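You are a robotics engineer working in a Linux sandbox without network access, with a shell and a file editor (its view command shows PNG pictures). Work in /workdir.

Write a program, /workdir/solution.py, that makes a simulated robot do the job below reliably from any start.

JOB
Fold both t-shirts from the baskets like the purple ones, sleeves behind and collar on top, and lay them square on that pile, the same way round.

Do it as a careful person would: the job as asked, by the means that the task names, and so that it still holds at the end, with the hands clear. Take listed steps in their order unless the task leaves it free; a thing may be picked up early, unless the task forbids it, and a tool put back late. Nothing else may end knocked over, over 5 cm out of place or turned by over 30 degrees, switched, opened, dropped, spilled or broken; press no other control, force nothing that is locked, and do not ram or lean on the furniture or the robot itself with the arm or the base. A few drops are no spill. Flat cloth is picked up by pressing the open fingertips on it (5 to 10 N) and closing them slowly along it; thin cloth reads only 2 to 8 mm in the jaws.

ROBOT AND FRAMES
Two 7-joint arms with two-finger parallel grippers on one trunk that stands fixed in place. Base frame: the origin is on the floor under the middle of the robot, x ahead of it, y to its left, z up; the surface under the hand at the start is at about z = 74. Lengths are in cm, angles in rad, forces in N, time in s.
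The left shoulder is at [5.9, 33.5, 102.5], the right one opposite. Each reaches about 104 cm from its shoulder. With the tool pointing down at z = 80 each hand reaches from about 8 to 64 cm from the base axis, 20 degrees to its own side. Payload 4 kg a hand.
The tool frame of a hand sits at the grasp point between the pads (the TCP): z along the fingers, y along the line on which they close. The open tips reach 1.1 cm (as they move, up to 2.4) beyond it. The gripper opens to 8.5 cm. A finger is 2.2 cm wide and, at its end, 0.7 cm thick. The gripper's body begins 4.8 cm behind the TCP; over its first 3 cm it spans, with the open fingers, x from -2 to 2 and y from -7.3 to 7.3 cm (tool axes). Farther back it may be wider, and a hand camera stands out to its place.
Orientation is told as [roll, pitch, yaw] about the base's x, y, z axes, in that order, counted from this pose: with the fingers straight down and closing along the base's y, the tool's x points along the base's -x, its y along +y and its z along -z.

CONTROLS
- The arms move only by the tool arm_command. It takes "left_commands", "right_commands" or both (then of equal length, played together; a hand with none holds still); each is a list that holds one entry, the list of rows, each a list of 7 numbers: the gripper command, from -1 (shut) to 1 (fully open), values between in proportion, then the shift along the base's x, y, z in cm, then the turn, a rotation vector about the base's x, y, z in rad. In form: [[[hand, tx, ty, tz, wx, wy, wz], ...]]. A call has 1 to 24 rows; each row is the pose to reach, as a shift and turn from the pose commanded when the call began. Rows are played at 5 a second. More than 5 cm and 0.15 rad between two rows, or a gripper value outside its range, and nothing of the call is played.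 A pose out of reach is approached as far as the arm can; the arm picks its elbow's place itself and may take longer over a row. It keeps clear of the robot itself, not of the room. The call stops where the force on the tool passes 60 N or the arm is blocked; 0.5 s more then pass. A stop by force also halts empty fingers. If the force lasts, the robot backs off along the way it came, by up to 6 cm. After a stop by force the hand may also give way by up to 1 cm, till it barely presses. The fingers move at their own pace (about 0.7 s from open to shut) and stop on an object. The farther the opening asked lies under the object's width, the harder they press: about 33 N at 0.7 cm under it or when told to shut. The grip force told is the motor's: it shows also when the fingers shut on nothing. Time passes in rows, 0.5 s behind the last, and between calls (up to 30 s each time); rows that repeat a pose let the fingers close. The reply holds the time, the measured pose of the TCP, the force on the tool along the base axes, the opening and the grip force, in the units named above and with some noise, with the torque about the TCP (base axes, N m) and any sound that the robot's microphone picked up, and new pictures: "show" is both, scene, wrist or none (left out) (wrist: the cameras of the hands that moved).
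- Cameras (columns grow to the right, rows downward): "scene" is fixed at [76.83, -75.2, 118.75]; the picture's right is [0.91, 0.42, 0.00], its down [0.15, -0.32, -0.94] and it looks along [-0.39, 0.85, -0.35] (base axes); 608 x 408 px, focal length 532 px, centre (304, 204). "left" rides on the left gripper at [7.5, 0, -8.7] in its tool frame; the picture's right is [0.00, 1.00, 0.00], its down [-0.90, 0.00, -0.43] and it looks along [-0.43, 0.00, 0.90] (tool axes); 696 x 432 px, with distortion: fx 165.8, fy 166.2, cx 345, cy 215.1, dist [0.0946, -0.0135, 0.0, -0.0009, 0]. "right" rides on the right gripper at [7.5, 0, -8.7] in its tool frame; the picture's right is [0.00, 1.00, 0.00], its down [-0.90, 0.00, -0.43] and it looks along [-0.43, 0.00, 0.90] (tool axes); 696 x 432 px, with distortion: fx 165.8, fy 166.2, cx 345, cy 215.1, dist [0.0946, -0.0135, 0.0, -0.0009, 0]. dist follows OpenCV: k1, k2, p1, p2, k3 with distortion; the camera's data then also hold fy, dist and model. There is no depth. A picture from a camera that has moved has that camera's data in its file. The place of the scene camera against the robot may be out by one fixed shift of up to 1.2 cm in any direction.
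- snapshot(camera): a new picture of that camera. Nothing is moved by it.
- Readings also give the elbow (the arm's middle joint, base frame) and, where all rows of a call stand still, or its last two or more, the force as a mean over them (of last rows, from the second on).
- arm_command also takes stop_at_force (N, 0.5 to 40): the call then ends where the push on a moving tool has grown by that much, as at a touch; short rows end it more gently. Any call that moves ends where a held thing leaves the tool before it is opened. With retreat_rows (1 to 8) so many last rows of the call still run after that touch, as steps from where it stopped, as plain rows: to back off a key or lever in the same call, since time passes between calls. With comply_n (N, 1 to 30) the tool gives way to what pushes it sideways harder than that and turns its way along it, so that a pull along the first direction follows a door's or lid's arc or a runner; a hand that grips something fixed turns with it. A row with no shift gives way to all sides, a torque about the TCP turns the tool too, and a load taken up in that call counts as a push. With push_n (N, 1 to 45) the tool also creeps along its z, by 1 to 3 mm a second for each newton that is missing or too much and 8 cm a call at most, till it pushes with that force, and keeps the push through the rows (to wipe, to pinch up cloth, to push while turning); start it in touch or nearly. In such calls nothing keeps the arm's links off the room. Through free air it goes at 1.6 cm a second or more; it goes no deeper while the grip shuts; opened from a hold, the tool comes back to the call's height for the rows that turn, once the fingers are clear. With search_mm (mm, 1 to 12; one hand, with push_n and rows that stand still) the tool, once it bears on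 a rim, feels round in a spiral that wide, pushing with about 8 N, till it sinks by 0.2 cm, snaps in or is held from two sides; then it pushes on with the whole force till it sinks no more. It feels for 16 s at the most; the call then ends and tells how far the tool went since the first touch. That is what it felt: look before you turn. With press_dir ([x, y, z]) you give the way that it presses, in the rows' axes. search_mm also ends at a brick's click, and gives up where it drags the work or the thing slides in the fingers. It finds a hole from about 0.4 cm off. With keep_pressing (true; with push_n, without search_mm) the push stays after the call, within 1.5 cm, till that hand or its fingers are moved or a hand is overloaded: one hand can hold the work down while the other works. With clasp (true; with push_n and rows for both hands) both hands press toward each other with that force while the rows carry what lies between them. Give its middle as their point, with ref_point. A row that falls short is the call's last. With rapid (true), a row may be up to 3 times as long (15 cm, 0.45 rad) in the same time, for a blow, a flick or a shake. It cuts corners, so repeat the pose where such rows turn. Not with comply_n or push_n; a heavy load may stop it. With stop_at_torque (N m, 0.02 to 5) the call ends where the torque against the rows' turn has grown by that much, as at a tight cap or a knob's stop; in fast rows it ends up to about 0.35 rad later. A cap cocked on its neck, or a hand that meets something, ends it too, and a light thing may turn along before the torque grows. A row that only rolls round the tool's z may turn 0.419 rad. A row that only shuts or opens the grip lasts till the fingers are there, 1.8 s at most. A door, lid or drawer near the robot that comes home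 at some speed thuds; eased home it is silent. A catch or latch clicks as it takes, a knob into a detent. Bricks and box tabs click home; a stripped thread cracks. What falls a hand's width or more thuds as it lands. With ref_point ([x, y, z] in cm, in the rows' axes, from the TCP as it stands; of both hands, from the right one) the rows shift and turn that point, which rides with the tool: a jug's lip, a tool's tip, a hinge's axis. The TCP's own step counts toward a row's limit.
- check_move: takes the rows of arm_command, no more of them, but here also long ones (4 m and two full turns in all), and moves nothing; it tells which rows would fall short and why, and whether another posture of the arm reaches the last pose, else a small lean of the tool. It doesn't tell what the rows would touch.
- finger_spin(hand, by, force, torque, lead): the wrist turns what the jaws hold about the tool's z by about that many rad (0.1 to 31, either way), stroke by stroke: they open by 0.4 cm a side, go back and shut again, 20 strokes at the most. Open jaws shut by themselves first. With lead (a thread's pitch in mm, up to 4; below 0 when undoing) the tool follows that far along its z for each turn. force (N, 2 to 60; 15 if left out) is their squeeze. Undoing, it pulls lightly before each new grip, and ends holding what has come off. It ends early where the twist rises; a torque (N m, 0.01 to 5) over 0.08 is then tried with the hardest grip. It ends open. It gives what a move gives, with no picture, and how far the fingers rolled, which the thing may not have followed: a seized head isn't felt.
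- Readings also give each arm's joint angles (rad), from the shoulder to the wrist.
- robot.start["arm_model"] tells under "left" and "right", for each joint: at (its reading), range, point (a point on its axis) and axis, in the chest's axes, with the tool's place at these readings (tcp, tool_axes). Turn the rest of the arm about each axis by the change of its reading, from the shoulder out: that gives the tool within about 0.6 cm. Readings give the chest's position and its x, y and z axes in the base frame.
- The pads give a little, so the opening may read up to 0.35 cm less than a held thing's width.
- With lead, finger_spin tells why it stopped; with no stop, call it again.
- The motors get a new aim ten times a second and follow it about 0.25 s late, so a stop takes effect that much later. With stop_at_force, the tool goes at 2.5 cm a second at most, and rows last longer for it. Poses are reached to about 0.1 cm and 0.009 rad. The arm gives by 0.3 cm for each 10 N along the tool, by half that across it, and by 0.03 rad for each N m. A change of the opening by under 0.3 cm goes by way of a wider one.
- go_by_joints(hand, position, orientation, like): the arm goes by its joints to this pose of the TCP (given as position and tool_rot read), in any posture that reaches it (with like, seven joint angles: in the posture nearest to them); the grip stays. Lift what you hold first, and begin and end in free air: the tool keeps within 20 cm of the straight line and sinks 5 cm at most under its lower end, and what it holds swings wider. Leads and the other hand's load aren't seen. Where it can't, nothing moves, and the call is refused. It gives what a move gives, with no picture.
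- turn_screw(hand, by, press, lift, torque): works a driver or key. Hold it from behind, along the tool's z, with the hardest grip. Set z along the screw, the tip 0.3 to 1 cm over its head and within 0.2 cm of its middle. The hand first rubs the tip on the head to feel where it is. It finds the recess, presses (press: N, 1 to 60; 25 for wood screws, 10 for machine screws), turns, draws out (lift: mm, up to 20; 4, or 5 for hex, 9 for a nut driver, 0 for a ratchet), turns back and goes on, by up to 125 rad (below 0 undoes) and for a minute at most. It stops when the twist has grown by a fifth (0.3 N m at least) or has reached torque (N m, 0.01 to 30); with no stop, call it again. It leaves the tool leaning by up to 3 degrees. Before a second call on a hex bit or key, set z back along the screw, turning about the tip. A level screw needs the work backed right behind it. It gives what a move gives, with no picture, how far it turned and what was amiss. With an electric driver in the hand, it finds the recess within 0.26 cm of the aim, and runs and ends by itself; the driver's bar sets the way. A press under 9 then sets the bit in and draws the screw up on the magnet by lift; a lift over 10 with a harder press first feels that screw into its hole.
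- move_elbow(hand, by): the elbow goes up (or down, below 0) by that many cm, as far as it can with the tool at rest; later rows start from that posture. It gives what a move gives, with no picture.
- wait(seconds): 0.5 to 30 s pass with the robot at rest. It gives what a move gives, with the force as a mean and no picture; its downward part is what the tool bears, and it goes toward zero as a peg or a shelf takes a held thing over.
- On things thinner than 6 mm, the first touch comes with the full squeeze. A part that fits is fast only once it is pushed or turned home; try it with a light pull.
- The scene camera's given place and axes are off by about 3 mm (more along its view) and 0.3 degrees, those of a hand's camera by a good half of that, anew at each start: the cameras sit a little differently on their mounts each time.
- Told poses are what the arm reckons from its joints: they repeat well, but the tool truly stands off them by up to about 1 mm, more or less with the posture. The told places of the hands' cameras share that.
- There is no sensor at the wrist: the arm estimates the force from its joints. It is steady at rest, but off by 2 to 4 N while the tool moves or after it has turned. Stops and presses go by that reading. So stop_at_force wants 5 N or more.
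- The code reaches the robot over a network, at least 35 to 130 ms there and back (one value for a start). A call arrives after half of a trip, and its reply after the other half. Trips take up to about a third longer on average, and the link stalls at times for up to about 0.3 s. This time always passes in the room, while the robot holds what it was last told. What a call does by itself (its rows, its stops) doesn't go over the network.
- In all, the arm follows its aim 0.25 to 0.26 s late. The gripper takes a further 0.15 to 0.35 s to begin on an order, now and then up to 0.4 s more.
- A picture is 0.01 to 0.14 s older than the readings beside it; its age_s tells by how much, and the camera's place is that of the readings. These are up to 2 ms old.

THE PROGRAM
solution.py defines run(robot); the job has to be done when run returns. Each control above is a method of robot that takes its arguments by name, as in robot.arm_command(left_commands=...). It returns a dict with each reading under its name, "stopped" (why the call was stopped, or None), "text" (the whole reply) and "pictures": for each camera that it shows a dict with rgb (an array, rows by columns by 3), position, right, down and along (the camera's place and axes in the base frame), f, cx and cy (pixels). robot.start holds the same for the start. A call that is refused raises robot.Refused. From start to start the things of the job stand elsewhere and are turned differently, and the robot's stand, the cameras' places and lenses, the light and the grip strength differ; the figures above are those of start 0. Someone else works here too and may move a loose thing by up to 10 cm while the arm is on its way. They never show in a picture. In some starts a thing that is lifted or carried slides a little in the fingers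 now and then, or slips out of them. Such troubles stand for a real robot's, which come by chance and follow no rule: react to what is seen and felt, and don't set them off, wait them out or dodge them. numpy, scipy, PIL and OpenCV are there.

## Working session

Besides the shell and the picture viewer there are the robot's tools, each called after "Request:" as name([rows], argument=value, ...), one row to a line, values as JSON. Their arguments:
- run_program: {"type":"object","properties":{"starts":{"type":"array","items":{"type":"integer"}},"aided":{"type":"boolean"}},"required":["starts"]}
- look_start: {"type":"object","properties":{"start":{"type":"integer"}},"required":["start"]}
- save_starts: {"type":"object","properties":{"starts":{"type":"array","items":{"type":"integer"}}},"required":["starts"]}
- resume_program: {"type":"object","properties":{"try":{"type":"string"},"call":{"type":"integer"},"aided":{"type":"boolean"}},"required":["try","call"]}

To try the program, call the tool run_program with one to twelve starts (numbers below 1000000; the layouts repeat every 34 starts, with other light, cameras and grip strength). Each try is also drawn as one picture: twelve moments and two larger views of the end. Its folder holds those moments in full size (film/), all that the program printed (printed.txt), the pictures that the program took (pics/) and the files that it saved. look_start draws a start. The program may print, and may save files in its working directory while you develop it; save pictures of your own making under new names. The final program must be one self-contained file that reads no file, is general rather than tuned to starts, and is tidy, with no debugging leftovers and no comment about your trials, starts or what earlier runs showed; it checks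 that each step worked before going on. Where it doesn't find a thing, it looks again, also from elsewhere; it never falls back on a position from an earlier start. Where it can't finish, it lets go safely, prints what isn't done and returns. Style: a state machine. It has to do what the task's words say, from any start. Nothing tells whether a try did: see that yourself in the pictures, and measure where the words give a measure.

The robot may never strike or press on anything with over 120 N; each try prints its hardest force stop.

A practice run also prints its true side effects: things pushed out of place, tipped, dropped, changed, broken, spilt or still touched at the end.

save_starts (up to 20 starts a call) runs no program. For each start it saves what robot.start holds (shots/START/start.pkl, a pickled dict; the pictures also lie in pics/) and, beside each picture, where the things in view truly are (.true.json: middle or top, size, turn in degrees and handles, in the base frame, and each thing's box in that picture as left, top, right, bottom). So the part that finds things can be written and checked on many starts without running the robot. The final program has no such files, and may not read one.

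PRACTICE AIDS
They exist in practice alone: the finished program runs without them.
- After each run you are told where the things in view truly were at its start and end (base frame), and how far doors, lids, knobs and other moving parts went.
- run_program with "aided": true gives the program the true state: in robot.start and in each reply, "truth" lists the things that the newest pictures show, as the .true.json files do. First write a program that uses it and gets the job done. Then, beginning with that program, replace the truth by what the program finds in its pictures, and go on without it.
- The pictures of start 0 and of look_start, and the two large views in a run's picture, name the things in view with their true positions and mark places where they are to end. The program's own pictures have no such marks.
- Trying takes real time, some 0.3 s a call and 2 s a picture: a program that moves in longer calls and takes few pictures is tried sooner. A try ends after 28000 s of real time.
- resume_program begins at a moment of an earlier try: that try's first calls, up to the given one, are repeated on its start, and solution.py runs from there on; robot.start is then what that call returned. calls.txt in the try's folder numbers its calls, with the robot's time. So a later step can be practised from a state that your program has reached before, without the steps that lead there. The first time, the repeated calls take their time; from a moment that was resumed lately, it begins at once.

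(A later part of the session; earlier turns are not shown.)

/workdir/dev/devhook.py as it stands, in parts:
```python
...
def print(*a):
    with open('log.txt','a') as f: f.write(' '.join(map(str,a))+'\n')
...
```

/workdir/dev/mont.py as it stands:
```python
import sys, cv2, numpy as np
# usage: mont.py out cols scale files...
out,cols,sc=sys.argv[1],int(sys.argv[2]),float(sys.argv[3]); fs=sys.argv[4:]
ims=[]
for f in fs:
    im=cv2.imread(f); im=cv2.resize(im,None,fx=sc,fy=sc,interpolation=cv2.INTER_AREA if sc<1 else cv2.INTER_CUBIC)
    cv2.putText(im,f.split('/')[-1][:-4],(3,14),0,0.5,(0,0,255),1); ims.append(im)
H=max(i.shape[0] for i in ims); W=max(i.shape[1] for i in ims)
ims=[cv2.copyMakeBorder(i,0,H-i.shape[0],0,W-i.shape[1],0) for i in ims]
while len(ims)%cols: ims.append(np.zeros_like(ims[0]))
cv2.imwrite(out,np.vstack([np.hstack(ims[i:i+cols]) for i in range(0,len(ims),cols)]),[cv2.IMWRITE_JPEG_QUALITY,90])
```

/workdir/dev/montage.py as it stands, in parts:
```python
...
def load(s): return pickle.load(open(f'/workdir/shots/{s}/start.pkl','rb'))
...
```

Request:
run_program(starts=[362,373,371,345,364,369,359,361,360,365,355,357], aided=true)

```text
start 362: the program ran to its end; ended at 106 s after 35 calls; force stops 0; side effects: none; picture: runs/012_start362/film.png
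truly, at the start (base frame, cm): yellow t-shirt middle [41.1, 38.6, 77.0], its own corners (two of the hem, then the upper outer ends) [[39.3, 39.3, 74.5], [43.0, 33.6, 74.5], [45.4, 30.1, 74.9], [34.1, 45.5, 74.5]], the middle of its top edge [41.7, 27.1, 74.5], 24% lying open; orange t-shirt middle [49.2, -42.1, 77.0], its own corners (two of the hem, then the upper outer ends) [[50.9, -43.0, 74.5], [48.0, -36.9, 74.5], [46.2, -33.0, 74.9], [55.0, -50.0, 74.5]], the middle of its top edge [50.3, -30.6, 74.5], 24% lying open; cream basket middle [41.9, 37.0, 76.0], turned -87.0 degrees; folded purple t-shirt middle [69.5, 34.5, 77.1], turned -89.0 degrees; folded purple t-shirt middle [70.5, 34.9, 75.0], turned -91.0 degrees; grey basket middle [48.6, -40.4, 76.0], turned -96.0 degrees
truly, at the end (base frame, cm): yellow t-shirt middle [51.1, -1.2, 74.8], its own corners (two of the hem, then the upper outer ends) [[28.6, -8.4, 75.9], [29.5, 1.9, 75.9], [62.3, 6.5, 75.3], [58.8, -5.2, 76.2]], the middle of its top edge [70.7, -1.3, 74.2], 55% lying open; orange t-shirt middle [49.2, -42.1, 77.0], its own corners (two of the hem, then the upper outer ends) [[50.9, -43.0, 74.5], [48.0, -36.9, 74.5], [46.2, -33.0, 74.9], [55.0, -50.0, 74.5]], the middle of its top edge [50.3, -30.6, 74.5], 24% lying open; grey basket middle [48.6, -40.4, 76.0], turned -96.0 degrees; folded purple t-shirt middle [69.5, 34.5, 77.1], turned -89.0 degrees; folded purple t-shirt middle [70.5, 34.9, 75.0], turned -91.0 degrees
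truly, parts that move: pink kit box inner wall turns from 90 (shut) to 0 (open) degrees: 0 at the start, 0 to 0 on the way, 0 at the end; pink kit box wall top turns from 90 (shut) to 0 (open) degrees: -0 at the start, -0 to -0 on the way, -0 at the end; pink kit box right front ear turns from 90 (shut) to 0 (open) degrees: -0 at the start, -0 to -0 on the way, -0 at the end; pink kit box front wall turns from 90 (shut) to 0 (open) degrees: -0 at the start, -0 to -0 on the way, -0 at the end

start 373: the program ran to its end; ended at 96 s after 33 calls; force stops 0; side effects: club yellow is still touched; picture: runs/012_start373/film.png
truly, at the start (base frame, cm): yellow t-shirt middle [42.6, 36.5, 77.0], its own corners (two of the hem, then the upper outer ends) [[40.8, 37.4, 74.5], [44.0, 31.4, 74.5], [46.0, 27.6, 74.9], [36.3, 44.1, 74.5]], the middle of its top edge [42.1, 25.0, 74.5], 24% lying open; orange t-shirt middle [49.0, -41.8, 77.0], its own corners (two of the hem, then the upper outer ends) [[50.9, -41.8, 74.5], [45.5, -37.8, 74.5], [42.0, -35.4, 74.9], [58.0, -45.9, 74.5]], the middle of its top edge [44.4, -31.3, 74.5], 24% lying open; cream basket middle [43.2, 34.9, 76.0], turned -93.0 degrees; folded purple t-shirt middle [69.5, 34.5, 77.1], turned -89.0 degrees; folded purple t-shirt middle [70.5, 34.9, 75.0], turned -91.0 degrees
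truly, at the end (base frame, cm): yellow t-shirt middle [52.0, -3.5, 74.7], its own corners (two of the hem, then the upper outer ends) [[29.5, -10.1, 75.9], [30.4, 0.9, 75.7], [63.4, -0.1, 76.9], [58.8, -7.4, 76.4]], the middle of its top edge [71.8, -3.2, 74.2], 57% lying open; orange t-shirt middle [49.0, -41.8, 77.0], its own corners (two of the hem, then the upper outer ends) [[50.9, -41.8, 74.5], [45.5, -37.8, 74.5], [42.0, -35.4, 74.9], [58.0, -45.9, 74.5]], the middle of its top edge [44.4, -31.3, 74.5], 24% lying open; grey basket middle [47.7, -40.6, 76.0], turned -67.0 degrees; folded purple t-shirt middle [69.5, 34.5, 77.1], turned -89.0 degrees; folded purple t-shirt middle [70.5, 34.9, 75.0], turned -91.0 degrees; cream basket middle [43.2, 34.9, 76.0], turned -93.0 degrees
truly, parts that move: pink kit box inner wall turns from 90 (shut) to 0 (open) degrees: 0 at the start, 0 to 0 on the way, 0 at the end; pink kit box wall top turns from 90 (shut) to 0 (open) degrees: -0 at the start, -0 to -0 on the way, -0 at the end; pink kit box right front ear turns from 90 (shut) to 0 (open) degrees: -0 at the start, -0 to -0 on the way, -0 at the end; pink kit box front wall turns from 90 (shut) to 0 (open) degrees: -0 at the start, -0 to -0 on the way, -0 at the end; pink kit box left front ear turns from 90 (shut) to 0 (open) degrees: -0 at the start, -0 to -0 on the way, -0 at the end

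start 371: the program ran to its end; ended at 54 s after 17 calls; force stops 1, the hardest at 64 N; side effects: club basket is still touched; picture: runs/012_start371/film.png
truly, at the start (base frame, cm): yellow t-shirt middle [39.1, 36.6, 77.0], its own corners (two of the hem, then the upper outer ends) [[37.3, 37.3, 74.5], [41.1, 31.7, 74.5], [43.5, 28.2, 74.9], [32.1, 43.5, 74.5]], the middle of its top edge [39.9, 25.1, 74.5], 24% lying open; orange t-shirt middle [44.7, -40.3, 77.0], its own corners (two of the hem, then the upper outer ends) [[46.3, -41.4, 74.5], [44.0, -35.1, 74.5], [42.6, -31.1, 74.9], [49.8, -48.8, 74.5]], the middle of its top edge [46.8, -29.0, 74.5], 24% lying open; cream basket middle [40.0, 35.1, 76.0], turned -86.0 degrees; folded purple t-shirt middle [69.5, 34.6, 77.1], turned -89.0 degrees; folded purple t-shirt middle [70.5, 35.0, 75.0], turned -91.0 degrees; grey basket middle [44.3, -38.6, 76.0], turned -101.0 degrees
truly, at the end (base frame, cm): yellow t-shirt middle [56.3, -7.2, 74.8], its own corners (two of the hem, then the upper outer ends) [[38.3, -21.0, 77.3], [35.0, 5.9, 74.8], [64.4, 17.9, 74.6], [64.2, -21.9, 74.6]], the middle of its top edge [59.8, -5.9, 74.2], 71% lying open; orange t-shirt middle [45.8, -39.0, 76.9], its own corners (two of the hem, then the upper outer ends) [[47.4, -40.1, 74.5], [45.2, -33.7, 74.5], [43.8, -29.7, 75.0], [50.8, -47.5, 74.5]], the middle of its top edge [48.1, -27.6, 74.5], 24% lying open; grey basket middle [45.4, -37.3, 76.0], turned -102.0 degrees; cream basket middle [40.0, 35.1, 76.0], turned -86.0 degrees; pink kit box inner wall middle [41.2, -63.1, 74.1], turned to 0.0 degrees (shut 90.0, open 0.0); pink kit box wall top middle [41.2, -65.9, 74.1], turned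 to -0.0 degrees (shut 90.0, open 0.0); folded purple t-shirt middle [69.5, 34.6, 77.1], turned -89.0 degrees
truly, parts that move: pink kit box inner wall turns from 90 (shut) to 0 (open) degrees: 0 at the start, 0 to 0 on the way, 0 at the end; pink kit box wall top turns from 90 (shut) to 0 (open) degrees: -0 at the start, -0 to -0 on the way, -0 at the end; pink kit box right front ear turns from 90 (shut) to 0 (open) degrees: -0 at the start, -0 to -0 on the way, -0 at the end; pink kit box front wall turns from 90 (shut) to 0 (open) degrees: -0 at the start, -0 to -0 on the way, -0 at the end

start 345: the program ran to its end; ended at 114 s after 40 calls; force stops 1, the hardest at 68 N; side effects: club yellow is still touched; picture: runs/012_start345/film.png
truly, at the start (base frame, cm): yellow t-shirt middle [50.6, 39.8, 77.0], its own corners (two of the hem, then the upper outer ends) [[48.8, 40.5, 74.5], [52.4, 34.7, 74.5], [54.6, 31.1, 74.9], [43.9, 46.9, 74.5]], the middle of its top edge [50.9, 28.3, 74.5], 24% lying open; orange t-shirt middle [57.4, -37.1, 77.0], its own corners (two of the hem, then the upper outer ends) [[59.2, -37.8, 74.5], [55.6, -32.0, 74.5], [53.4, -28.5, 74.9], [64.2, -44.2, 74.5]], the middle of its top edge [57.1, -25.6, 74.5], 24% lying open; cream basket middle [51.4, 38.2, 76.0], turned -89.0 degrees; folded purple t-shirt middle [79.5, 34.6, 77.1], turned -89.0 degrees; folded purple t-shirt middle [80.5, 35.0, 75.0], turned -91.0 degrees
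truly, at the end (base frame, cm): yellow t-shirt middle [48.5, -0.5, 75.6], its own corners (two of the hem, then the upper outer ends) [[58.1, 13.0, 74.2], [39.1, 13.9, 74.2], [40.8, -3.6, 74.1], [55.0, -4.8, 77.4]], the middle of its top edge [43.3, -11.9, 74.2], 34% lying open; orange t-shirt middle [57.4, -37.1, 77.0], its own corners (two of the hem, then the upper outer ends) [[59.2, -37.8, 74.5], [55.6, -32.0, 74.5], [53.4, -28.5, 74.9], [64.2, -44.2, 74.5]], the middle of its top edge [57.1, -25.6, 74.5], 24% lying open; cream basket middle [51.4, 38.2, 76.0], turned -89.0 degrees; grey basket middle [56.6, -35.5, 76.0], turned -89.0 degrees
truly, parts that move: pink kit box inner wall turns from 90 (shut) to 0 (open) degrees: 0 at the start, 0 to 0 on the way, 0 at the end; pink kit box wall top turns from 90 (shut) to 0 (open) degrees: -0 at the start, -0 to -0 on the way, -0 at the end; pink kit box right front ear turns from 90 (shut) to 0 (open) degrees: -0 at the start, -0 to -0 on the way, -0 at the end

start 364: the program ran to its end; ended at 180 s after 64 calls; force stops 0; side effects: none; picture: runs/012_start364/film.png
truly, at the start (base frame, cm): yellow t-shirt middle [51.2, 49.4, 77.0], its own corners (two of the hem, then the upper outer ends) [[49.4, 50.1, 74.5], [53.1, 44.4, 74.5], [55.4, 40.9, 74.9], [44.2, 56.4, 74.5]], the middle of its top edge [51.8, 37.9, 74.5], 24% lying open; orange t-shirt middle [49.0, -27.2, 77.0], its own corners (two of the hem, then the upper outer ends) [[50.7, -28.0, 74.5], [47.5, -22.1, 74.5], [45.5, -18.3, 74.9], [55.3, -34.7, 74.5]], the middle of its top edge [49.4, -15.7, 74.5], 24% lying open; cream basket middle [52.0, 47.9, 76.0], turned -87.0 degrees; grey basket middle [48.3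, -25.6, 76.0], turned -92.0 degrees; folded purple t-shirt middle [79.5, 44.5, 77.1], turned -89.0 degrees; folded purple t-shirt middle [80.5, 44.9, 75.0], turned -91.0 degrees
truly, at the end (base frame, cm): yellow t-shirt middle [82.6, 43.9, 80.0], its own corners (two of the hem, then the upper outer ends) [[90.8, 46.4, 79.3], [86.5, 43.3, 79.1], [90.8, 39.1, 77.5], [87.9, 49.8, 78.3]], the middle of its top edge [89.5, 44.6, 78.3], 27% lying open; orange t-shirt middle [49.0, -27.2, 77.0], its own corners (two of the hem, then the upper outer ends) [[50.7, -28.0, 74.5], [47.5, -22.1, 74.5], [45.5, -18.3, 74.9], [55.3, -34.7, 74.5]], the middle of its top edge [49.4, -15.7, 74.5], 24% lying open; grey basket middle [48.3, -25.6, 76.0], turned -92.0 degrees; cream basket middle [52.0, 47.9, 76.0], turned -87.0 degrees; folded purple t-shirt middle [79.5, 44.5, 77.1], turned -89.0 degrees; folded purple t-shirt middle [80.5, 44.9, 75.0], turned -91.0 degrees; pink kit box inner wall middle [51.2, -53.1, 74.1], turned to 0.0 degrees (shut 90.0, open 0.0); pink kit box wall top middle [51.2, -55.9, 74.1], turned to -0.0 degrees (shut 90.0, open 0.0); pink kit box right front ear middle [41.0, -58.7, 74.1], turned to -0.0 degrees (shut 90.0, open 0.0)
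truly, parts that move: pink kit box inner wall turns from 90 (shut) to 0 (open) degrees: 0 at the start, 0 to 0 on the way, 0 at the end; pink kit box wall top turns from 90 (shut) to 0 (open) degrees: -0 at the start, -0 to -0 on the way, -0 at the end; pink kit box right front ear turns from 90 (shut) to 0 (open) degrees: -0 at the start, -0 to -0 on the way, -0 at the end

start 369: the program ran to its end; ended at 41 s after 12 calls; force stops 0; side effects: club yellow is still touched; picture: runs/012_start369/film.png
truly, at the start (base frame, cm): yellow t-shirt middle [44.1, 41.7, 77.0], its own corners (two of the hem, then the upper outer ends) [[42.3, 42.5, 74.5], [45.7, 36.6, 74.5], [47.8, 33.0, 74.9], [37.5, 49.0, 74.5]], the middle of its top edge [44.0, 30.2, 74.5], 24% lying open; orange t-shirt middle [59.8, -40.5, 77.0], its own corners (two of the hem, then the upper outer ends) [[61.0, -42.0, 74.5], [60.7, -35.2, 74.5], [60.6, -31.0, 74.9], [62.2, -50.0, 74.5]], the middle of its top edge [65.2, -30.3, 74.5], 24% lying open; cream basket middle [44.8, 40.1, 76.0], turned -90.0 degrees; folded purple t-shirt middle [74.5, 39.5, 77.1], turned -89.0 degrees
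truly, at the end (base frame, cm): yellow t-shirt middle [39.9, -23.2, 93.4], its own corners (two of the hem, then the upper outer ends) [[30.9, -12.9, 85.3], [46.0, -29.4, 74.1], [32.7, -36.7, 81.5], [41.4, -19.2, 113.0]], the middle of its top edge [34.0, -22.2, 102.7], 20% lying open; orange t-shirt middle [59.8, -40.5, 77.0], its own corners (two of the hem, then the upper outer ends) [[61.0, -42.0, 74.5], [60.7, -35.2, 74.5], [60.6, -31.0, 74.9], [62.2, -50.0, 74.5]], the middle of its top edge [65.2, -30.3, 74.5], 24% lying open
truly, parts that move: pink kit box inner wall turns from 90 (shut) to 0 (open) degrees: 0 at the start, 0 to 0 on the way, 0 at the end; pink kit box wall top turns from 90 (shut) to 0 (open) degrees: -0 at the start, -0 to -0 on the way, -0 at the end; pink kit box right front ear turns from 90 (shut) to 0 (open) degrees: -0 at the start, -0 to -0 on the way, -0 at the end; pink kit box front wall turns from 90 (shut) to 0 (open) degrees: -0 at the start, -0 to -0 on the way, -0 at the end

start 359: the program ran to its end; ended at 173 s after 59 calls; force stops 0; side effects: none; picture: runs/012_start359/film.png
truly, at the start (base frame, cm): yellow t-shirt middle [55.0, 62.3, 77.0], its own corners (two of the hem, then the upper outer ends) [[53.1, 62.6, 74.5], [57.8, 57.7, 74.5], [60.7, 54.7, 74.9], [46.9, 67.8, 74.5]], the middle of its top edge [57.7, 51.1, 74.5], 24% lying open; orange t-shirt middle [70.1, -21.4, 77.0], its own corners (two of the hem, then the upper outer ends) [[71.6, -22.6, 74.5], [69.9, -16.1, 74.5], [68.8, -12.0, 74.9], [74.5, -30.2, 74.5]], the middle of its top edge [73.2, -10.3, 74.5], 24% lying open; cream basket middle [56.1, 60.9, 76.0], turned -77.0 degrees
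truly, at the end (base frame, cm): yellow t-shirt middle [85.7, 59.9, 80.5], its own corners (two of the hem, then the upper outer ends) [[96.0, 65.9, 78.0], [93.2, 54.9, 78.4], [86.0, 60.3, 80.0], [97.8, 67.2, 78.0]], the middle of its top edge [91.4, 61.3, 78.4], 25% lying open; orange t-shirt middle [70.1, -21.4, 77.0], its own corners (two of the hem, then the upper outer ends) [[71.6, -22.6, 74.5], [69.9, -16.1, 74.5], [68.8, -12.0, 74.9], [74.5, -30.2, 74.5]], the middle of its top edge [73.2, -10.3, 74.5], 24% lying open; cream basket middle [56.1, 60.9, 76.0], turned -77.0 degrees; folded purple t-shirt middle [84.5, 59.6, 77.1], turned -89.0 degrees; folded purple t-shirt middle [85.5, 60.0, 75.0], turned -91.0 degrees; pink kit box inner wall middle [56.2, -38.1, 74.1], turned to 0.0 degrees (shut 90.0, open 0.0); grey basket middle [69.9, -19.7, 76.0], turned -106.0 degrees; pink kit box right front ear middle [46.1, -43.7, 74.1], turned to -0.0 degrees (shut 90.0, open 0.0); pink kit box wall top middle [56.2, -40.9, 74.1], turned to -0.0 degrees (shut 90.0, open 0.0); pink kit box front wall middle [56.2, -43.7, 74.1], turned to -0.0 degrees (shut 90.0, open 0.0)
truly, parts that move: pink kit box inner wall turns from 90 (shut) to 0 (open) degrees: 0 at the start, 0 to 0 on the way, 0 at the end; pink kit box right front ear turns from 90 (shut) to 0 (open) degrees: -0 at the start, -0 to -0 on the way, -0 at the end; pink kit box wall top turns from 90 (shut) to 0 (open) degrees: -0 at the start, -0 to -0 on the way, -0 at the end; pink kit box front wall turns from 90 (shut) to 0 (open) degrees: -0 at the start, -0 to -0 on the way, -0 at the end

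start 361: the program ran to its end; ended at 174 s after 58 calls; force stops 0; side effects: none; picture: runs/012_start361/film.png
truly, at the start (base frame, cm): yellow t-shirt middle [60.0, 46.2, 77.0], its own corners (two of the hem, then the upper outer ends) [[58.3, 47.2, 74.5], [60.8, 40.9, 74.5], [62.4, 37.0, 74.9], [54.6, 54.4, 74.5]], the middle of its top edge [58.2, 34.8, 74.5], 24% lying open; orange t-shirt middle [81.3, -35.2, 77.0], its own corners (two of the hem, then the upper outer ends) [[83.2, -35.4, 74.5], [78.3, -30.7, 74.5], [75.2, -27.8, 74.9], [89.6, -40.4, 74.5]], the middle of its top edge [78.1, -24.1, 74.5], 24% lying open; cream basket middle [60.5, 44.5, 76.0], turned -99.0 degrees
truly, at the end (base frame, cm): yellow t-shirt middle [93.7, 45.0, 80.1], its own corners (two of the hem, then the upper outer ends) [[102.9, 52.2, 76.2], [94.6, 44.5, 78.3], [100.9, 37.1, 77.3], [103.9, 43.0, 75.1]], the middle of its top edge [99.1, 46.4, 79.3], 24% lying open; orange t-shirt middle [81.3, -35.2, 77.0], its own corners (two of the hem, then the upper outer ends) [[83.2, -35.4, 74.5], [78.3, -30.7, 74.5], [75.2, -27.8, 74.9], [89.6, -40.4, 74.5]], the middle of its top edge [78.1, -24.1, 74.5], 24% lying open; folded purple t-shirt middle [89.5, 44.5, 77.1], turned -89.0 degrees; cream basket middle [60.5, 44.5, 76.0], turned -99.0 degrees; folded purple t-shirt middle [90.5, 44.9, 75.0], turned -91.0 degrees; pink kit box inner wall middle [61.2, -53.1, 74.1], turned to 0.0 degrees (shut 90.0, open 0.0); pink kit box right front ear middle [51.0, -58.7, 74.1], turned to -0.0 degrees (shut 90.0, open 0.0); pink kit box wall top middle [61.2, -55.9, 74.1], turned to -0.0 degrees (shut 90.0, open 0.0); pink kit box front wall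 middle [61.2, -58.8, 74.1], turned to -0.0 degrees (shut 90.0, open 0.0); grey basket middle [80.1, -33.8, 76.0], turned -74.0 degrees
truly, parts that move: pink kit box inner wall turns from 90 (shut) to 0 (open) degrees: 0 at the start, 0 to 0 on the way, 0 at the end; pink kit box right front ear turns from 90 (shut) to 0 (open) degrees: -0 at the start, -0 to -0 on the way, -0 at the end; pink kit box wall top turns from 90 (shut) to 0 (open) degrees: -0 at the start, -0 to -0 on the way, -0 at the end; pink kit box front wall turns from 90 (shut) to 0 (open) degrees: -0 at the start, -0 to -0 on the way, -0 at the end; pink kit box left front ear turns from 90 (shut) to 0 (open) degrees: -0 at the start, -0 to -0 on the way, -0 at the end

start 360: the program ran to its end; ended at 118 s after 44 calls; force stops 0; side effects: club basket is still touched; club yellow is still touched; picture: runs/012_start360/film.png
truly, at the start (base frame, cm): yellow t-shirt middle [56.0, 42.8, 77.0], its own corners (two of the hem, then the upper outer ends) [[54.2, 43.5, 74.5], [58.1, 37.9, 74.5], [60.5, 34.5, 74.9], [48.8, 49.6, 74.5]], the middle of its top edge [57.0, 31.4, 74.5], 24% lying open; orange t-shirt middle [71.4, -31.4, 77.0], its own corners (two of the hem, then the upper outer ends) [[73.4, -31.5, 74.5], [68.0, -27.3, 74.5], [64.7, -24.7, 74.9], [80.3, -35.8, 74.5]], the middle of its top edge [67.2, -20.7, 74.5], 24% lying open; cream basket middle [56.8, 41.3, 76.0], turned -85.0 degrees; folded purple t-shirt middle [84.5, 39.6, 77.1], turned -89.0 degrees
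truly, at the end (base frame, cm): yellow t-shirt middle [65.3, 5.2, 74.5], its own corners (two of the hem, then the upper outer ends) [[43.8, -9.3, 75.0], [44.6, 11.3, 75.5], [73.5, 29.1, 74.2], [75.2, -10.4, 74.8]], the middle of its top edge [85.0, 6.2, 74.2], 84% lying open; orange t-shirt middle [72.2, -29.7, 77.0], its own corners (two of the hem, then the upper outer ends) [[74.1, -29.7, 74.5], [68.6, -25.7, 74.5], [65.2, -23.2, 74.9], [81.1, -33.8, 74.5]], the middle of its top edge [67.6, -19.1, 74.5], 24% lying open; grey basket middle [70.8, -28.5, 76.0], turned -67.0 degrees; cream basket middle [56.8, 41.3, 76.0], turned -85.0 degrees
truly, parts that move: pink kit box inner wall turns from 90 (shut) to 0 (open) degrees: 0 at the start, 0 to 0 on the way, 0 at the end; pink kit box wall top turns from 90 (shut) to 0 (open) degrees: -0 at the start, -0 to -0 on the way, -0 at the end; pink kit box right front ear turns from 90 (shut) to 0 (open) degrees: -0 at the start, -0 to -0 on the way, -0 at the end

start 365: the program ran to its end; ended at 109 s after 41 calls; force stops 0; side effects: none; picture: runs/012_start365/film.png
truly, at the start (base frame, cm): yellow t-shirt middle [56.1, 42.0, 77.0], its own corners (two of the hem, then the upper outer ends) [[54.3, 42.7, 74.5], [57.9, 36.9, 74.5], [60.1, 33.4, 74.9], [49.3, 49.1, 74.5]], the middle of its top edge [56.4, 30.5, 74.5], 24% lying open; orange t-shirt middle [76.0, -34.1, 77.0], its own corners (two of the hem, then the upper outer ends) [[77.9, -34.0, 74.5], [72.2, -30.3, 74.5], [68.7, -28.0, 74.9], [85.2, -37.6, 74.5]], the middle of its top edge [70.8, -23.8, 74.5], 24% lying open; cream basket middle [56.9, 40.4, 76.0], turned -89.0 degrees; folded purple t-shirt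 middle [84.5, 39.6, 77.1], turned -89.0 degrees; folded purple t-shirt middle [85.5, 40.0, 75.0], turned -91.0 degrees
truly, at the end (base frame, cm): yellow t-shirt middle [65.0, 2.0, 74.6], its own corners (two of the hem, then the upper outer ends) [[41.9, -8.7, 75.1], [44.1, 16.7, 75.5], [75.5, 9.6, 76.2], [70.0, -13.0, 74.7]], the middle of its top edge [84.7, 2.2, 74.2], 76% lying open; orange t-shirt middle [72.4, -31.6, 76.9], its own corners (two of the hem, then the upper outer ends) [[74.2, -32.0, 74.5], [69.6, -27.1, 74.5], [66.6, -24.0, 75.0], [80.4, -37.3, 74.5]], the middle of its top edge [69.7, -20.4, 74.5], 24% lying open; grey basket middle [71.3, -30.3, 76.0], turned -77.0 degrees; cream basket middle [56.9, 40.4, 76.0], turned -89.0 degrees
truly, parts that move: pink kit box inner wall turns from 90 (shut) to 0 (open) degrees: 0 at the start, 0 to 0 on the way, 0 at the end; pink kit box wall top turns from 90 (shut) to 0 (open) degrees: -0 at the start, -0 to -0 on the way, -0 at the end; pink kit box right front ear turns from 90 (shut) to 0 (open) degrees: -0 at the start, -0 to -0 on the way, -0 at the end; pink kit box front wall turns from 90 (shut) to 0 (open) degrees: -0 at the start, -0 to -0 on the way, -0 at the end

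start 355: the program ran to its end; ended at 167 s after 59 calls; force stops 0; side effects: none; picture: runs/012_start355/film.png
truly, at the start (base frame, cm): yellow t-shirt middle [38.3, 72.4, 77.0], its own corners (two of the hem, then the upper outer ends) [[36.5, 73.2, 74.5], [39.9, 67.3, 74.5], [42.0, 63.7, 74.9], [31.8, 79.8, 74.5]], the middle of its top edge [38.2, 60.9, 74.5], 24% lying open; orange t-shirt middle [44.8, -3.7, 77.0], its own corners (two of the hem, then the upper outer ends) [[46.5, -4.6, 74.5], [43.5, 1.5, 74.5], [41.6, 5.2, 74.9], [50.9, -11.4, 74.5]], the middle of its top edge [45.5, 7.8, 74.5], 24% lying open; cream basket middle [39.0, 70.8, 76.0], turned -91.0 degrees; grey basket middle [44.2, -2.1, 76.0], turned -94.0 degrees; folded purple t-shirt middle [64.5, 69.5, 77.1], turned -89.0 degrees; folded purple t-shirt middle [65.5, 69.9, 75.0], turned -91.0 degrees
truly, at the end (base frame, cm): yellow t-shirt middle [66.3, 69.1, 80.4], its own corners (two of the hem, then the upper outer ends) [[72.3, 72.6, 78.5], [71.6, 64.0, 78.3], [73.8, 63.2, 78.3], [70.5, 70.3, 79.6]], the middle of its top edge [71.7, 69.0, 78.3], 26% lying open; orange t-shirt middle [44.8, -3.7, 77.0], its own corners (two of the hem, then the upper outer ends) [[46.5, -4.6, 74.5], [43.5, 1.4, 74.5], [41.6, 5.2, 74.9], [50.9, -11.4, 74.5]], the middle of its top edge [45.5, 7.7, 74.5], 24% lying open; grey basket middle [44.2, -2.1, 76.0], turned -94.0 degrees; cream basket middle [39.0, 70.8, 76.0], turned -91.0 degrees; folded purple t-shirt middle [64.5, 69.5, 77.1], turned -89.0 degrees; folded purple t-shirt middle [65.5, 69.9, 75.0], turned -91.0 degrees; pink kit box inner wall middle [36.2, -28.1, 74.1], turned to 0.0 degrees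 (shut 90.0, open 0.0); pink kit box wall top middle [36.2, -30.9, 74.1], turned to -0.0 degrees (shut 90.0, open 0.0); pink kit box front wall middle [36.2, -33.8, 74.1], turned to -0.0 degrees (shut 90.0, open 0.0); pink kit box right front ear middle [26.0, -33.7, 74.1], turned to -0.0 degrees (shut 90.0, open 0.0); pink kit box left front ear middle [46.4, -33.7, 74.1], turned to -0.0 degrees (shut 90.0, open 0.0)
truly, parts that move: pink kit box inner wall turns from 90 (shut) to 0 (open) degrees: 0 at the start, 0 to 0 on the way, 0 at the end; pink kit box wall top turns from 90 (shut) to 0 (open) degrees: -0 at the start, -0 to -0 on the way, -0 at the end; pink kit box front wall turns from 90 (shut) to 0 (open) degrees: -0 at the start, -0 to -0 on the way, -0 at the end; pink kit box right front ear turns from 90 (shut) to 0 (open) degrees: -0 at the start, -0 to -0 on the way, -0 at the end; pink kit box left front ear turns from 90 (shut) to 0 (open) degrees: -0 at the start, -0 to -0 on the way, -0 at the end

start 357: the program ran to its end; ended at 174 s after 58 calls; force stops 0; side effects: none; picture: runs/012_start357/film.png
truly, at the start (base frame, cm): yellow t-shirt middle [59.0, 58.1, 77.0], its own corners (two of the hem, then the upper outer ends) [[57.3, 58.8, 74.5], [60.8, 53.1, 74.5], [63.1, 49.5, 74.9], [52.3, 65.2, 74.5]], the middle of its top edge [59.4, 46.6, 74.5], 24% lying open; orange t-shirt middle [81.1, -17.4, 77.0], its own corners (two of the hem, then the upper outer ends) [[82.4, -18.8, 74.5], [81.9, -12.1, 74.5], [81.6, -7.9, 74.9], [83.8, -26.8, 74.5]], the middle of its top edge [86.2, -7.0, 74.5], 24% lying open; cream basket middle [59.8, 56.5, 76.0], turned -89.0 degrees; folded purple t-shirt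 middle [89.5, 54.5, 77.1], turned -89.0 degrees
truly, at the end (base frame, cm): yellow t-shirt middle [97.3, 50.7, 78.3], its own corners (two of the hem, then the upper outer ends) [[85.3, 51.7, 81.0], [86.2, 49.7, 78.3], [100.2, 45.3, 74.8], [107.8, 44.5, 76.5]], the middle of its top edge [101.6, 50.4, 74.1], 27% lying open; orange t-shirt middle [81.1, -17.4, 77.0], its own corners (two of the hem, then the upper outer ends) [[82.4, -18.8, 74.5], [81.9, -12.1, 74.5], [81.6, -7.9, 74.9], [83.8, -26.8, 74.5]], the middle of its top edge [86.2, -7.0, 74.5], 24% lying open; folded purple t-shirt middle [89.5, 54.5, 77.1], turned -89.0 degrees; cream basket middle [59.8, 56.5, 76.0], turned -89.0 degrees; folded purple t-shirt middle [90.5, 54.9, 75.0], turned -91.0 degrees; pink kit box inner wall middle [61.2, -43.1, 74.1], turned to 0.0 degrees (shut 90.0, open 0.0); pink kit box right front ear middle [51.0, -48.7, 74.1], turned to -0.0 degrees (shut 90.0, open 0.0); pink kit box wall top middle [61.2, -45.9, 74.1], turned to -0.0 degrees (shut 90.0, open 0.0)
truly, parts that move: pink kit box inner wall turns from 90 (shut) to 0 (open) degrees: 0 at the start, 0 to 0 on the way, 0 at the end; pink kit box right front ear turns from 90 (shut) to 0 (open) degrees: -0 at the start, -0 to -0 on the way, -0 at the end; pink kit box wall top turns from 90 (shut) to 0 (open) degrees: -0 at the start, -0 to -0 on the way, -0 at the end
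```

```bash
cd /workdir; cat > dev/stages.py <<'E'
import sys,glob,cv2,numpy as np,os
# usage: stages.py run size tags(comma) [starts]
run,S,tags=sys.argv[1],int(sys.argv[2]),sys.argv[3].split(','); sel=sys.argv[4:]
ds=[f'/workdir/runs/{run}_start{s}' for s in sel] or sorted(glob.glob(f'/workdir/runs/{run}_start*'))
cols=[]
for d in ds:
    col=[]
    for t in tags:
        f=f'{d}/o_{t}.png'; im=cv2.resize(cv2.imread(f),(S,S),interpolation=cv2.INTER_AREA) if os.path.exists(f) else np.zeros((S,S,3),np.uint8)
        cv2.putText(im,d.split('start')[-1]+' '+t,(2,11),0,0.4,(0,0,255),1); col.append(im)
    cols.append(np.hstack(col))
cv2.imwrite('/workdir/view/a.jpg',np.vstack(cols),[cv2.IMWRITE_JPEG_QUALITY,92])
E
python3 dev/stages.py 012 220 1cone,2pair,3flat,4left,4right,5len,6end 362 373 364 359 361 355 357; for d in runs/012_*; do echo $d $(head -1 $d/log.txt | tr -d "'{}:,") $(grep -o 'real=[0-9]*' $d/log.txt | tail -1) $(grep -a 'Trouble:\|Error' $d/log.txt | tail -1| cut -c1-220); done
```

```text
runs/012_start345 cone flip hem y tight 0.5 t 0.0 rel press side sleeve lean 0.0 len y w 6.0 real=956 <run_path>.Trouble: stopped in row 4 (right hand): the force on the tool passed its limit at 68 N (the readings are from after the stop); the commanded pose is now the measured one
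runs/012_start355 cone same hem x tight 1.0 t 30.0 rel plain side sleeve lean 15.0 len x w 3.0 real=1097
runs/012_start357 cone flip hem d tight 0.0 t 0.0 rel plain side sleeve lean 0.0 len x w 5.0 real=1181
runs/012_start359 cone same hem y tight 0.5 t 20.0 rel plain side hem lean 30.0 len x w 4.0 real=1113
runs/012_start360 cone same hem d tight 1.0 t 0.0 rel press side hem lean 30.0 len x w 6.0 real=708 <run_path>.Trouble: a pose was out of reach []
runs/012_start361 cone flip hem x tight 0.0 t 30.0 rel plain side hem lean 0.0 len y w 4.0 real=1053
runs/012_start362 cone same hem y tight 0.0 t 0.0 rel plain side two lean 0.0 len x w 4.0 real=665 <run_path>.Trouble: a pose was out of reach ['left hand out of reach, approached as far as the arm can: row 2 (row 2: the arm would meet the other arm; short by 1.6 cm and 0.0 rad)']
runs/012_start364 cone same hem x tight 0.5 t 30.0 rel press side sleeve lean 30.0 len x w 5.0 real=1202
runs/012_start365 cone same hem y tight 1.0 t 20.0 rel press side sleeve lean 15.0 len y w 3.0 real=721 <run_path>.Trouble: stopped in row 3 (right hand): the held thing left the tool; the commanded pose is now the measured one
runs/012_start369 cone flip hem d tight 0.5 t 20.0 rel plain side sleeve lean 30.0 len y w 5.0 real=322 <run_path>.Trouble: stopped in row 19 (left hand): the held thing left the tool; the commanded pose is now the measured one
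runs/012_start371 cone same hem d tight 0.0 t 0.0 rel press side two lean 30.0 len x w 6.0 real=368 <run_path>.Trouble: stopped in row 10 (right hand): the force on the tool passed its limit at 64 N (the readings are from after the stop); the commanded pose is now the measured one
runs/012_start373 cone same hem x tight 0.0 t 30.0 rel plain side two lean 30.0 len y w 4.0 real=634 <run_path>.Trouble: stopped in row 12 (left hand): the held thing left the tool; the commanded pose is now the measured one
```

View /workdir/view/a.jpg

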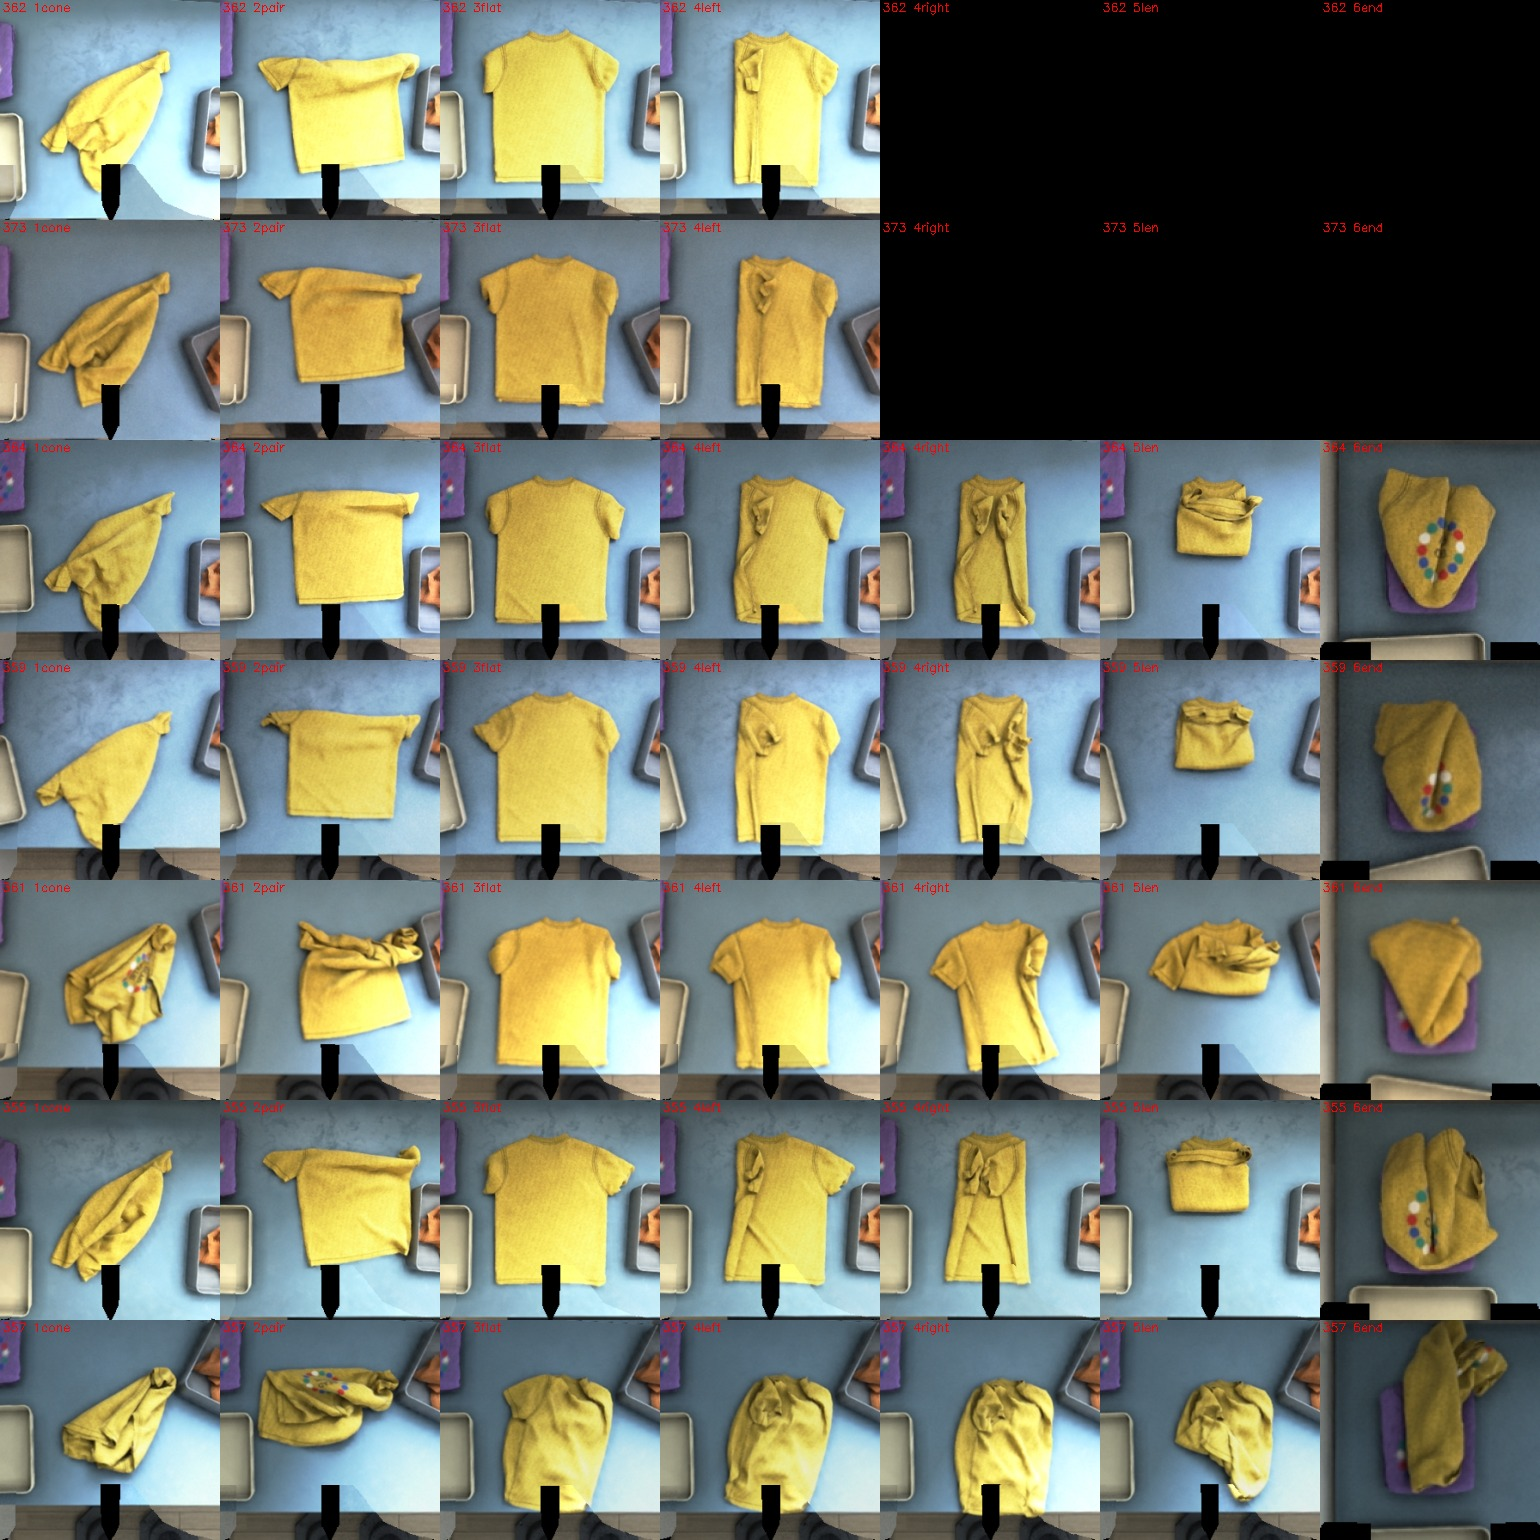

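```bash
cd /workdir; tail -n 7 runs/012_start364/log.txt | cut -c1-260; for s in 364 355 359; do ls runs/012_start$s/pics/*scene.png | tail -2; done > /tmp/fl; for s in 364 355 359; do ls runs/012_start$s/pics/*left.png | tail -2 | head -1; done >> /tmp/fl; python3 dev/mont.py view/a.jpg 3 0.72 $(cat /tmp/fl); python3 - <<'E'
import pickle,numpy as np
L=pickle.load(open('/workdir/dev/layouts.pkl','rb'))
o=[]
for n,l in L.items():
    px=[x for x in np.arange(64.5,100,5) if abs(x-(l['cb'][0]+28))<=2.6][0]; py=round((l['pile'][1]-4.5)/5)*5+4.5
    d=lambda x,y,z,s:np.linalg.norm([x-6,y-33.3*s,z-102.5])
    o.append((round(d(px-11,py-9,81,-1)),n,px,py,round(d(px+11,py,81,1))))
print([tuple(map(float,x)) for x in sorted(o)])
E
```

```text
    oc [[72.5, -1.3, 78.4], [75.8, 15.1, 78.0], [72.6, 16.0, 75.1], [67.9, 7.4, 76.4]] neck [80.0, 10.0, 74.2] open 0.3 top 79.9
pack 18.760013063688096 40.983243291827634 0.39885883124062005 19.038186812196546
[pinch] #59 t=163.2 real=1091 | [60.3, 11.1, 77.0] Fz7.0 w0.35 | [39.9, -26.9, 105.4] Fz1.1 w8.51
[hang] #61 t=170.9 real=1155 | [88.7, 44.3, 105.9] Fz-0.9 w0.35 | [39.9, -26.9, 105.4] Fz2.4 w8.51
[end] #64 t=180.4 real=1202 | [62.5, 44.5, 108.2] Fz-1.8 w8.51 | [40.0, -26.9, 105.4] Fz1.8 w8.51
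{'name': 'yellow t-shirt', 'centre': [82.6, 43.9, 80.0], 'corners': [[69.3, 42.6, 80.2], [89.3, 31.3, 74.8], [94.0, 52.0, 80.8], [78.2, 51.9, 80.8]], 'top_z': 83.1, 'own_corners': [[90.8, 46.4, 79.3], [86.5, 43.3, 79.1], [90.8, 39.1, 77.5], [87.9, 49.8, 78.3]]
{'name': 'folded purple t-shirt', 'centre': [79.5, 44.5, 77.1], 'size': [18.9, 22.9, 2.1], 'yaw': -89.0, 'tilt': 0, 'foot_top_z': [76.1, 78.2]}
[(79.0, 23.0, 64.5, 34.5, 73.0), (82.0, 4.0, 69.5, 34.5, 78.0), (82.0, 11.0, 69.5, 34.5, 78.0), (82.0, 22.0, 69.5, 34.5, 78.0), (82.0, 31.0, 69.5, 34.5, 78.0), (82.0, 33.0, 69.5, 34.5, 78.0), (88.0, 5.0, 79.5, 34.5, 87.0), (88.0, 28.0, 79.5, 34.5, 87.0), (89.0, 9.0, 84.5, 29.5, 92.0), (89.0, 29.0, 74.5, 39.5, 83.0), (95.0, 1.0, 84.5, 39.5, 92.0), (95.0, 14.0, 84.5, 39.5, 92.0), (95.0, 20.0, 84.5, 39.5, 92.0), (95.0, 24.0, 79.5, 44.5, 88.0), (95.0, 25.0, 84.5, 39.5, 92.0), (96.0, 2.0, 89.5, 34.5, 97.0), (96.0, 3.0, 89.5, 34.5, 97.0), (96.0, 12.0, 74.5, 49.5, 84.0), (96.0, 27.0, 89.5, 34.5, 97.0), (99.0, 0.0, 79.5, 49.5, 89.0), (102.0, 21.0, 89.5, 44.5, 98.0), (103.0, 7.0, 64.5, 64.5, 79.0), (106.0, 10.0, 89.5, 49.5, 98.0), (106.0, 32.0, 84.5, 54.5, 94.0), (107.0, 15.0, 64.5, 69.5, 81.0), (107.0, 16.0, 79.5, 59.5, 91.0), (109.0, 17.0, 89.5, 54.5, 99.0), (109.0, 18.0, 94.5, 49.5, 103.0), (110.0, 13.0, 84.5, 59.5, 96.0), (110.0, 19.0, 84.5, 59.5, 96.0), (111.0, 26.0, 79.5, 64.5, 93.0), (113.0, 6.0, 89.5, 59.5, 100.0), (116.0, 30.0, 64.5, 79.5, 86.0), (117.0, 8.0, 89.5, 64.5, 102.0)]
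```

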